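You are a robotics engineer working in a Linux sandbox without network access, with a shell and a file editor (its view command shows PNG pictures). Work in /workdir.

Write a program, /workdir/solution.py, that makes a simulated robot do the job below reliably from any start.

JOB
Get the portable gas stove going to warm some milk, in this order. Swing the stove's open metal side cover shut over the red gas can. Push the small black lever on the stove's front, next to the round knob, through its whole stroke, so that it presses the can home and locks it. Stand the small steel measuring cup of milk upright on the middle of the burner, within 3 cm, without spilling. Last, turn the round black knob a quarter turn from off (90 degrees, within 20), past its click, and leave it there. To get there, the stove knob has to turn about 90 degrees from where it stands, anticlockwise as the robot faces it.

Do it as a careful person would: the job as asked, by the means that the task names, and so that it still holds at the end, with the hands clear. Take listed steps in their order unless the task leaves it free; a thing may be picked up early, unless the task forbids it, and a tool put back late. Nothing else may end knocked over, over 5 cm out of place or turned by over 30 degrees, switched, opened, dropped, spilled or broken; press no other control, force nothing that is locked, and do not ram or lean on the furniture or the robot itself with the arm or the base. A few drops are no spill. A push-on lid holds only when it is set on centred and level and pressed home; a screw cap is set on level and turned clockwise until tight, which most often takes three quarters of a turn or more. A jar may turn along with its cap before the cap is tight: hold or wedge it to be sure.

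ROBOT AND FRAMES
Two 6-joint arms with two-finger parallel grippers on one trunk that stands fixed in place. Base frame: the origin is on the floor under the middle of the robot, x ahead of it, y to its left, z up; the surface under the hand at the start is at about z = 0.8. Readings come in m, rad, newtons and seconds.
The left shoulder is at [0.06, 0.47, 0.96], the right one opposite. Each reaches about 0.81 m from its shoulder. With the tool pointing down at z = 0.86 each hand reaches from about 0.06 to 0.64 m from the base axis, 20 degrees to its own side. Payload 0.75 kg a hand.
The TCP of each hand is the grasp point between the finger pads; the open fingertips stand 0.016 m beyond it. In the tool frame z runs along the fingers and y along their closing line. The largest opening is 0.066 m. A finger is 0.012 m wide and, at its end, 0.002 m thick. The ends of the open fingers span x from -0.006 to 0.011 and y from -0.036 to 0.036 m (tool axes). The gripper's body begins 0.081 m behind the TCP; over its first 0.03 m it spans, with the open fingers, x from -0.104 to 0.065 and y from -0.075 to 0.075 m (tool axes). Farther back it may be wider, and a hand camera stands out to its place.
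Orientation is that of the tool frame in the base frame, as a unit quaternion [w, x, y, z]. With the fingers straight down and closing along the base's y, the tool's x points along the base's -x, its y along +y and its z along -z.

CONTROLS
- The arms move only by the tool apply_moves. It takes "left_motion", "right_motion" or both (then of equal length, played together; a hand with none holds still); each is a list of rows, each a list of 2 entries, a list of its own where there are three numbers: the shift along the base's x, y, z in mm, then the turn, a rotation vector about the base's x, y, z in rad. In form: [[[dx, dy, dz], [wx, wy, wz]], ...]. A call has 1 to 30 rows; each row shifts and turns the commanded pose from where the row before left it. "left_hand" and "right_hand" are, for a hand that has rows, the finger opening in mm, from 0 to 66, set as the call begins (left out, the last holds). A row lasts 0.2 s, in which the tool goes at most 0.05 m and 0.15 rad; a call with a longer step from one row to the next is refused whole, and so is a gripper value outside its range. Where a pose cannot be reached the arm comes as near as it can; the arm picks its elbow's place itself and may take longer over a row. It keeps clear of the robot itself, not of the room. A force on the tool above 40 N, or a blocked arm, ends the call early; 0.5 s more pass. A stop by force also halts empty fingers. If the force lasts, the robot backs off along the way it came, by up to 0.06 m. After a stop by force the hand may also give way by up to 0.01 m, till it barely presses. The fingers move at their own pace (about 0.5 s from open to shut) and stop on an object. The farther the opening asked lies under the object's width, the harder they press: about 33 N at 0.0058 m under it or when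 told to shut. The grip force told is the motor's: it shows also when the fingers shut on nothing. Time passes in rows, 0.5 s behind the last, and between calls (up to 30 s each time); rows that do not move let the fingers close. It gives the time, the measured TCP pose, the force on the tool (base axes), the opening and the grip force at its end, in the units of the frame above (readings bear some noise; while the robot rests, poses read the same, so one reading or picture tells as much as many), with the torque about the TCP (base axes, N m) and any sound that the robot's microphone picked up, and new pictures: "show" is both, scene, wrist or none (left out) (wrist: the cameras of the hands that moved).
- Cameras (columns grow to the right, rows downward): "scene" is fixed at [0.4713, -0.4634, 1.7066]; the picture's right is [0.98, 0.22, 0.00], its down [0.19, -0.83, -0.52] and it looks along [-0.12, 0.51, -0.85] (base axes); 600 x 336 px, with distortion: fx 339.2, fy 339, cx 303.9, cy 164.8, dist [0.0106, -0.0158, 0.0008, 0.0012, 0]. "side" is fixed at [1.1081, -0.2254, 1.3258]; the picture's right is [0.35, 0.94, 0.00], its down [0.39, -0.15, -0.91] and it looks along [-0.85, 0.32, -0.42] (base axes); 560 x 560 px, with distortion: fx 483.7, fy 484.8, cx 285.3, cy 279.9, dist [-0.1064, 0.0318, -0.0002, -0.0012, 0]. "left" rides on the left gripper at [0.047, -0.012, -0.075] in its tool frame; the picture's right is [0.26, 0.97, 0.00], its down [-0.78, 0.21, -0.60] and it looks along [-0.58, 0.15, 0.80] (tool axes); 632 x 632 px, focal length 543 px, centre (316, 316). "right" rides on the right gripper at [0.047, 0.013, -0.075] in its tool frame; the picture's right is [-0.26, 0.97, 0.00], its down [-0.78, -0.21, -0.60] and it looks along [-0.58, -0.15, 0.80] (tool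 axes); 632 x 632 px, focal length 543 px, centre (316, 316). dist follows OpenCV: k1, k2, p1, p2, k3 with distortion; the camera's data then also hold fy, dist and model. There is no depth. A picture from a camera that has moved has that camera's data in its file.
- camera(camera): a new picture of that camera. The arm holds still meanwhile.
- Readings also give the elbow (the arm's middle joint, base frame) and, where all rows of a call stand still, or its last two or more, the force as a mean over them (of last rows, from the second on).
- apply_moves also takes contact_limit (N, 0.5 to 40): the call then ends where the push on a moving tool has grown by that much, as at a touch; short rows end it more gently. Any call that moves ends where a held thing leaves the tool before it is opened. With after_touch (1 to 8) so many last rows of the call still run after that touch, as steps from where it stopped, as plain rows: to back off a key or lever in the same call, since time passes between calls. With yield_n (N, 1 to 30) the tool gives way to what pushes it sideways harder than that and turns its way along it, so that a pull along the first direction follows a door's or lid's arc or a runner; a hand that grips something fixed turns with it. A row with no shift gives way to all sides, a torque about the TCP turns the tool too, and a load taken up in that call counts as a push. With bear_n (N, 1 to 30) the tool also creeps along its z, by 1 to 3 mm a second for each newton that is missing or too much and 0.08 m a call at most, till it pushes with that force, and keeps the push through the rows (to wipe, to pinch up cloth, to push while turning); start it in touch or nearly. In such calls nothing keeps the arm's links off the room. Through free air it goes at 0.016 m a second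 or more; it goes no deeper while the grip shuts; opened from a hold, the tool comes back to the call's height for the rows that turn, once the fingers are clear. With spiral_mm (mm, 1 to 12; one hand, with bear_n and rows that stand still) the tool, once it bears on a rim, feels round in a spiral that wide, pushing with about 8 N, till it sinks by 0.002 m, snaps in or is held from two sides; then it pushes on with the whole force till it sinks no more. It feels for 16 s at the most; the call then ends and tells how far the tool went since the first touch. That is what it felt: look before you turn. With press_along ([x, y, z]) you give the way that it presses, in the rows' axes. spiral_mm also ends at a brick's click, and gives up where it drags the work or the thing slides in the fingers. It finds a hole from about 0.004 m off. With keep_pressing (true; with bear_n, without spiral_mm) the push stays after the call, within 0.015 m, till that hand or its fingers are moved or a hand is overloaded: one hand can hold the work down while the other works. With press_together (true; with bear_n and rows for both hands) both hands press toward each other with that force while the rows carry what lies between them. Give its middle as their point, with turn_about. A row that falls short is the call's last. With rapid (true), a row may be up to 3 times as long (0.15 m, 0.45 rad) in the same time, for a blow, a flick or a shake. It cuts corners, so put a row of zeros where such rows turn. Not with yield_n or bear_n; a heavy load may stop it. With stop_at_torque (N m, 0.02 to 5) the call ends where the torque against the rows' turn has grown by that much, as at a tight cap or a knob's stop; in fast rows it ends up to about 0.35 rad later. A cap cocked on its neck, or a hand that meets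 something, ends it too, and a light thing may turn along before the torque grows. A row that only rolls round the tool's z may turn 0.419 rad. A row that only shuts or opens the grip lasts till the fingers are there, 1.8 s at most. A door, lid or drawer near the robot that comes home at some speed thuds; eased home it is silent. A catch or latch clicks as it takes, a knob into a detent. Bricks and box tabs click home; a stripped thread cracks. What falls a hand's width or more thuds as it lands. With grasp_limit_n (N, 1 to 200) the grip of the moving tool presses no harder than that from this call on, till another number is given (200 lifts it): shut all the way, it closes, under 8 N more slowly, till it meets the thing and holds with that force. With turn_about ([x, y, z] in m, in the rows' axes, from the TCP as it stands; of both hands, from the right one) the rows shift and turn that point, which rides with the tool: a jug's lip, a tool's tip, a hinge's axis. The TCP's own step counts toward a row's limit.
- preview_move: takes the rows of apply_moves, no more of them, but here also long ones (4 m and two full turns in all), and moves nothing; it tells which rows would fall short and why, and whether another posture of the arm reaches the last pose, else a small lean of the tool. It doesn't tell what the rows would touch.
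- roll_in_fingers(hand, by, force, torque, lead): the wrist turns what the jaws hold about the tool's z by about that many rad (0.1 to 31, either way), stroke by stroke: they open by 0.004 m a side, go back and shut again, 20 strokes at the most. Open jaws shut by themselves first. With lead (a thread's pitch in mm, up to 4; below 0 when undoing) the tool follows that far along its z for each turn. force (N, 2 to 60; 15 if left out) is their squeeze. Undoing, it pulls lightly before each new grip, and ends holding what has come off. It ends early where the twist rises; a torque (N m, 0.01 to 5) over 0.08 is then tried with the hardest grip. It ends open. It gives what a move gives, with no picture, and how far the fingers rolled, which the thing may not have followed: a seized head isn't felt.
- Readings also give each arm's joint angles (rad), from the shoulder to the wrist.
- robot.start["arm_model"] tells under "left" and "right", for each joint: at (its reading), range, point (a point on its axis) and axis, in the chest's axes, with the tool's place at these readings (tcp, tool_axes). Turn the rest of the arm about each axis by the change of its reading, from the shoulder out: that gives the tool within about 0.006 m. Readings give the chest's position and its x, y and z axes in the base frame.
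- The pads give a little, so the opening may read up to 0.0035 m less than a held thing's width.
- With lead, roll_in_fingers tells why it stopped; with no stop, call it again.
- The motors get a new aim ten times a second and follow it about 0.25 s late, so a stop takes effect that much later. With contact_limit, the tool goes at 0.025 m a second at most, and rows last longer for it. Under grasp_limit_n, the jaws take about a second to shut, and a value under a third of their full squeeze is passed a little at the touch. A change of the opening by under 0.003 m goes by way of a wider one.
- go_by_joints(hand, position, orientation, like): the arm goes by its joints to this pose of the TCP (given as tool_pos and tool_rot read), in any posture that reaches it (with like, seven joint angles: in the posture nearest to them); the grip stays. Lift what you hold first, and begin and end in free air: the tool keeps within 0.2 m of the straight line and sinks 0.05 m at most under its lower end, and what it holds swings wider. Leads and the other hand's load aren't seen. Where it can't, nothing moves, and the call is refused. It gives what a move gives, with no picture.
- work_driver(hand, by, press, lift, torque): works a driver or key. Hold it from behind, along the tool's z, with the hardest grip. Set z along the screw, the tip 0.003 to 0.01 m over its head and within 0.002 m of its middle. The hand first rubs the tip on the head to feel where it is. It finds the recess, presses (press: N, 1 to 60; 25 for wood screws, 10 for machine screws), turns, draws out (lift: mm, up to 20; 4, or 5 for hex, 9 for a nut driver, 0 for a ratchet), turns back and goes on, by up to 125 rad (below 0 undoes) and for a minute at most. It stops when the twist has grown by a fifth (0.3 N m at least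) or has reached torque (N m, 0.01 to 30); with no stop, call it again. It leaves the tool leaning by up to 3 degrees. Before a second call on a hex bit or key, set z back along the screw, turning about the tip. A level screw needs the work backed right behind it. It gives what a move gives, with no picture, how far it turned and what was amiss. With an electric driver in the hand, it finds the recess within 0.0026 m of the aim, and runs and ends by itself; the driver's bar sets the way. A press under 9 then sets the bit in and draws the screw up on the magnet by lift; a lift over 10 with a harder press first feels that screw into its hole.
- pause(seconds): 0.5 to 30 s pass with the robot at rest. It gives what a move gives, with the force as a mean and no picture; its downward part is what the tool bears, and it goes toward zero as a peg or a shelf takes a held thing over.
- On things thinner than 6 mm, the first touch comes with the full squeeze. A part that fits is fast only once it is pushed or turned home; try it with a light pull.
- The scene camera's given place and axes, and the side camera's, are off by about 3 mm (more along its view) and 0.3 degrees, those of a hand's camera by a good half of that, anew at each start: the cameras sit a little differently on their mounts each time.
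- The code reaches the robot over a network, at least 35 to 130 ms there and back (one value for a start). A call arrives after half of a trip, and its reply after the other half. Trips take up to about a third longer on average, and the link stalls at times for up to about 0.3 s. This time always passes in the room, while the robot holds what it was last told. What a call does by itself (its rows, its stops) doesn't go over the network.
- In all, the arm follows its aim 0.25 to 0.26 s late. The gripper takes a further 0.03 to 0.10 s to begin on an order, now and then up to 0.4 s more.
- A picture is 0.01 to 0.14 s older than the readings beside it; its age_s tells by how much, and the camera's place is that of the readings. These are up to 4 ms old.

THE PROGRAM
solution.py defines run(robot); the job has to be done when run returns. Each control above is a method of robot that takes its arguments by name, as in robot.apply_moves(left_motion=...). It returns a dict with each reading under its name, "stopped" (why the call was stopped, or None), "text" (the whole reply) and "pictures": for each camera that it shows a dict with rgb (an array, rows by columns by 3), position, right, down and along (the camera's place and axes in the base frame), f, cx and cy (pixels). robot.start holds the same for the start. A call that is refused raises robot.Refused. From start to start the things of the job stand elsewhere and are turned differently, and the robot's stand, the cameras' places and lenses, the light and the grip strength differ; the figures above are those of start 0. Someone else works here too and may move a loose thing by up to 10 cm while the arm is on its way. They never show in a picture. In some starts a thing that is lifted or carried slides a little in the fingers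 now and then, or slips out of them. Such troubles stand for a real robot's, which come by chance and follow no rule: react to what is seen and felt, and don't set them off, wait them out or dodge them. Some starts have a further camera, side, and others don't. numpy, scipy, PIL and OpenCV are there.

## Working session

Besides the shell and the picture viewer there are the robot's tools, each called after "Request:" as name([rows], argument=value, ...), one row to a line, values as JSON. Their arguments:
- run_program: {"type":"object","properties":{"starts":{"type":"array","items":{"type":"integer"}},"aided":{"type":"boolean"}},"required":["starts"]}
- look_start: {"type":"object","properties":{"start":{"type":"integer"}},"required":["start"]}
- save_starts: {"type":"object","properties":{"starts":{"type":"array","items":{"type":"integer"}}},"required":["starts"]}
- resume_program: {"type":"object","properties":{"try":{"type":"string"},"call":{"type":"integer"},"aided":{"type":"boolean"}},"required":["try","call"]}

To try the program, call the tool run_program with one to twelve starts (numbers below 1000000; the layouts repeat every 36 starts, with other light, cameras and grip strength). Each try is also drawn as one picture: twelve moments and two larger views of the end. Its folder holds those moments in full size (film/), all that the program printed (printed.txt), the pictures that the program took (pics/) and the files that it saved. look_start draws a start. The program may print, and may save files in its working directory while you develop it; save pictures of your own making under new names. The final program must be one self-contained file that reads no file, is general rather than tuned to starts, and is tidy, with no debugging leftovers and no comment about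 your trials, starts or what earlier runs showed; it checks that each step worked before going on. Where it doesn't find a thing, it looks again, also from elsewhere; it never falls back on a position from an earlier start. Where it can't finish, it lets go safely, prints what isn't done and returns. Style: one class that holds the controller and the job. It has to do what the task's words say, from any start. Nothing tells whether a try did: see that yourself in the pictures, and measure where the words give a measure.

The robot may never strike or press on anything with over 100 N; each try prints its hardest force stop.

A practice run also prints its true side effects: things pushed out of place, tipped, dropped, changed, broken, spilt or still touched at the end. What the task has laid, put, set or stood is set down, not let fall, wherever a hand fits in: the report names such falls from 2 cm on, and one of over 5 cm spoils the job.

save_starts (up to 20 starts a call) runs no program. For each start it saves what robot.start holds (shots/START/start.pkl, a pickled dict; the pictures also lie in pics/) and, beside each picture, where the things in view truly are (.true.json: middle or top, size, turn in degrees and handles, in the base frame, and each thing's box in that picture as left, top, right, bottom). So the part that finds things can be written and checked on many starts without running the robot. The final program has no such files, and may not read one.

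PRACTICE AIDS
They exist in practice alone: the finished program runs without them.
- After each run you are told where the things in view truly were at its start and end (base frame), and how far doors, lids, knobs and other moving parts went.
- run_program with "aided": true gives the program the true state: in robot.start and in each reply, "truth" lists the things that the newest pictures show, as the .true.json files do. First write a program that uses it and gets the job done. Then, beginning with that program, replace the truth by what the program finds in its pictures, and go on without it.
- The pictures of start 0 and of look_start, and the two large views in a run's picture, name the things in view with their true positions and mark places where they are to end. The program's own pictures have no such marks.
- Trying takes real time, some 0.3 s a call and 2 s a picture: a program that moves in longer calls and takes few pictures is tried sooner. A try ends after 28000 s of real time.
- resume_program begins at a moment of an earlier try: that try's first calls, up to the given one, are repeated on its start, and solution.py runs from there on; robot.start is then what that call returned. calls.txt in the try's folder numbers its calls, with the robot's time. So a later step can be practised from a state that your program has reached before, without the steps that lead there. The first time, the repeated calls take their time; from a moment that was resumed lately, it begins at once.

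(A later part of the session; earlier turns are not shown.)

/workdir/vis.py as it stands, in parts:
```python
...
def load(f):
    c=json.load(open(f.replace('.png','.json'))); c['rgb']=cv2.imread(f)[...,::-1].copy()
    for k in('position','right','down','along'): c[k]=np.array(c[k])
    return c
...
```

```bash
cd /workdir; cmp solution.py runs/020_start242/solution.py && echo same; python - <<'E'
import numpy as np,cv2,json,glob
R={231:(.559,.248,-93,.549,.252,-91),232:(.51,.251,-92,.5,.251,-90),233:(.557,.301,-94,.55,.299,-90),234:(.561,.253,-92,.549,.254,-92),235:(.542,.254,-118,.55,.25,-90),236:(.558,.253,-93,.549,.253,-91),237:(.505,.3,-99,.502,.299,-89),238:(.614,.247,-88,.601,.248,-89),239:(.508,.244,-94,.5,.247,-89),240:(.612,.291,-90,.602,.297,-88),241:(.608,.247,-94,.6,.252,-91),242:(.56,.296,-92,.55,.299,-90)}
for k,(x,y,a,sx,sy,sa) in R.items():
    m=x+1j*y; b=sx+1j*sy+(.009+.041j)*np.exp(1j*np.radians(sa+90)); print(k,'bowl %.1f mm, box middle %.1f mm'%(abs(m-.0435*np.exp(1j*np.radians(a))-b)*1e3,abs(m-b)*1e3))
f=[p for p in sorted(glob.glob('runs/020_start235/pics/*left.png'))][7:19]; ims=[]
for p in f:
    print(p[-12:],json.load(open(p[:-3]+'json'))['position'])
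    im=cv2.resize(cv2.imread(p),(260,260),interpolation=cv2.INTER_AREA); cv2.putText(im,p[-12:-9],(5,20),0,.7,(0,0,255),2); ims.append(im)
cv2.imwrite('v/m235.png',np.vstack([np.hstack(ims[i:i+4]) for i in (0,4,8)]))
E
```

```text
same
231 bowl 2.9 mm, box middle 44.8 mm
232 bowl 3.5 mm, box middle 41.0 mm
233 bowl 4.5 mm, box middle 39.1 mm
234 bowl 3.6 mm, box middle 41.7 mm
235 bowl 3.7 mm, box middle 40.7 mm
236 bowl 3.0 mm, box middle 40.8 mm
237 bowl 3.2 mm, box middle 40.5 mm
238 bowl 3.5 mm, box middle 42.4 mm
239 bowl 2.9 mm, box middle 44.2 mm
240 bowl 4.5 mm, box middle 47.4 mm
241 bowl 2.8 mm, box middle 45.9 mm
242 bowl 2.6 mm, box middle 44.0 mm
088_left.png [0.2963, 0.0716, 1.0113]
091_left.png [0.3462, 0.0588, 0.9575]
102_left.png [0.3955, 0.0669, 0.9172]
106_left.png [0.3974, 0.0681, 0.9467]
119_left.png [0.3054, 0.081, 1.0143]
122_left.png [0.3274, 0.0543, 0.959]
133_left.png [0.3789, 0.0616, 0.9188]
136_left.png [0.3804, 0.0618, 0.9465]
139_left.png [0.401, 0.1038, 0.9504]
141_left.png [0.4007, 0.1041, 1.0575]
144_left.png [0.5273, 0.3503, 1.0553]
156_left.png [0.4176, 0.3236, 1.1259]
```

View /workdir/v/m235.png

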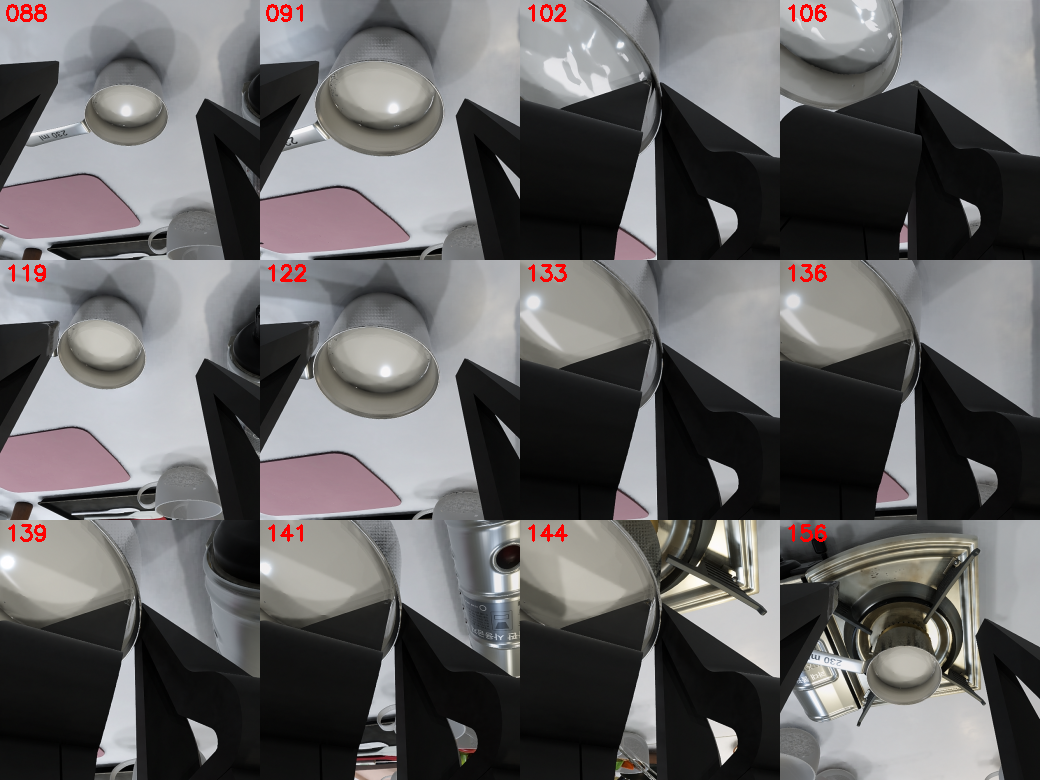

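View /workdir/runs/020_start235/film.png

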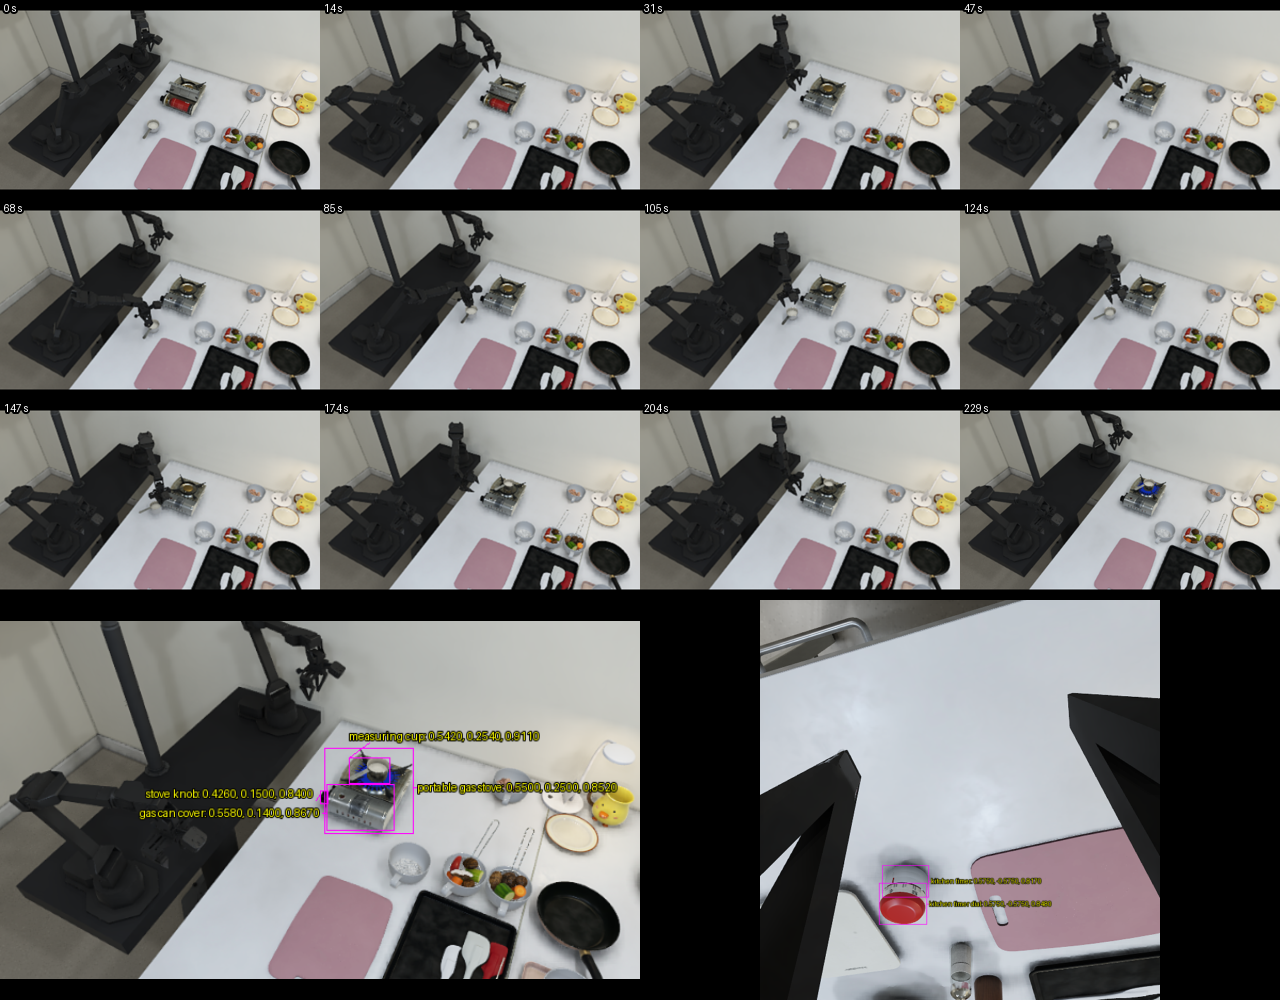

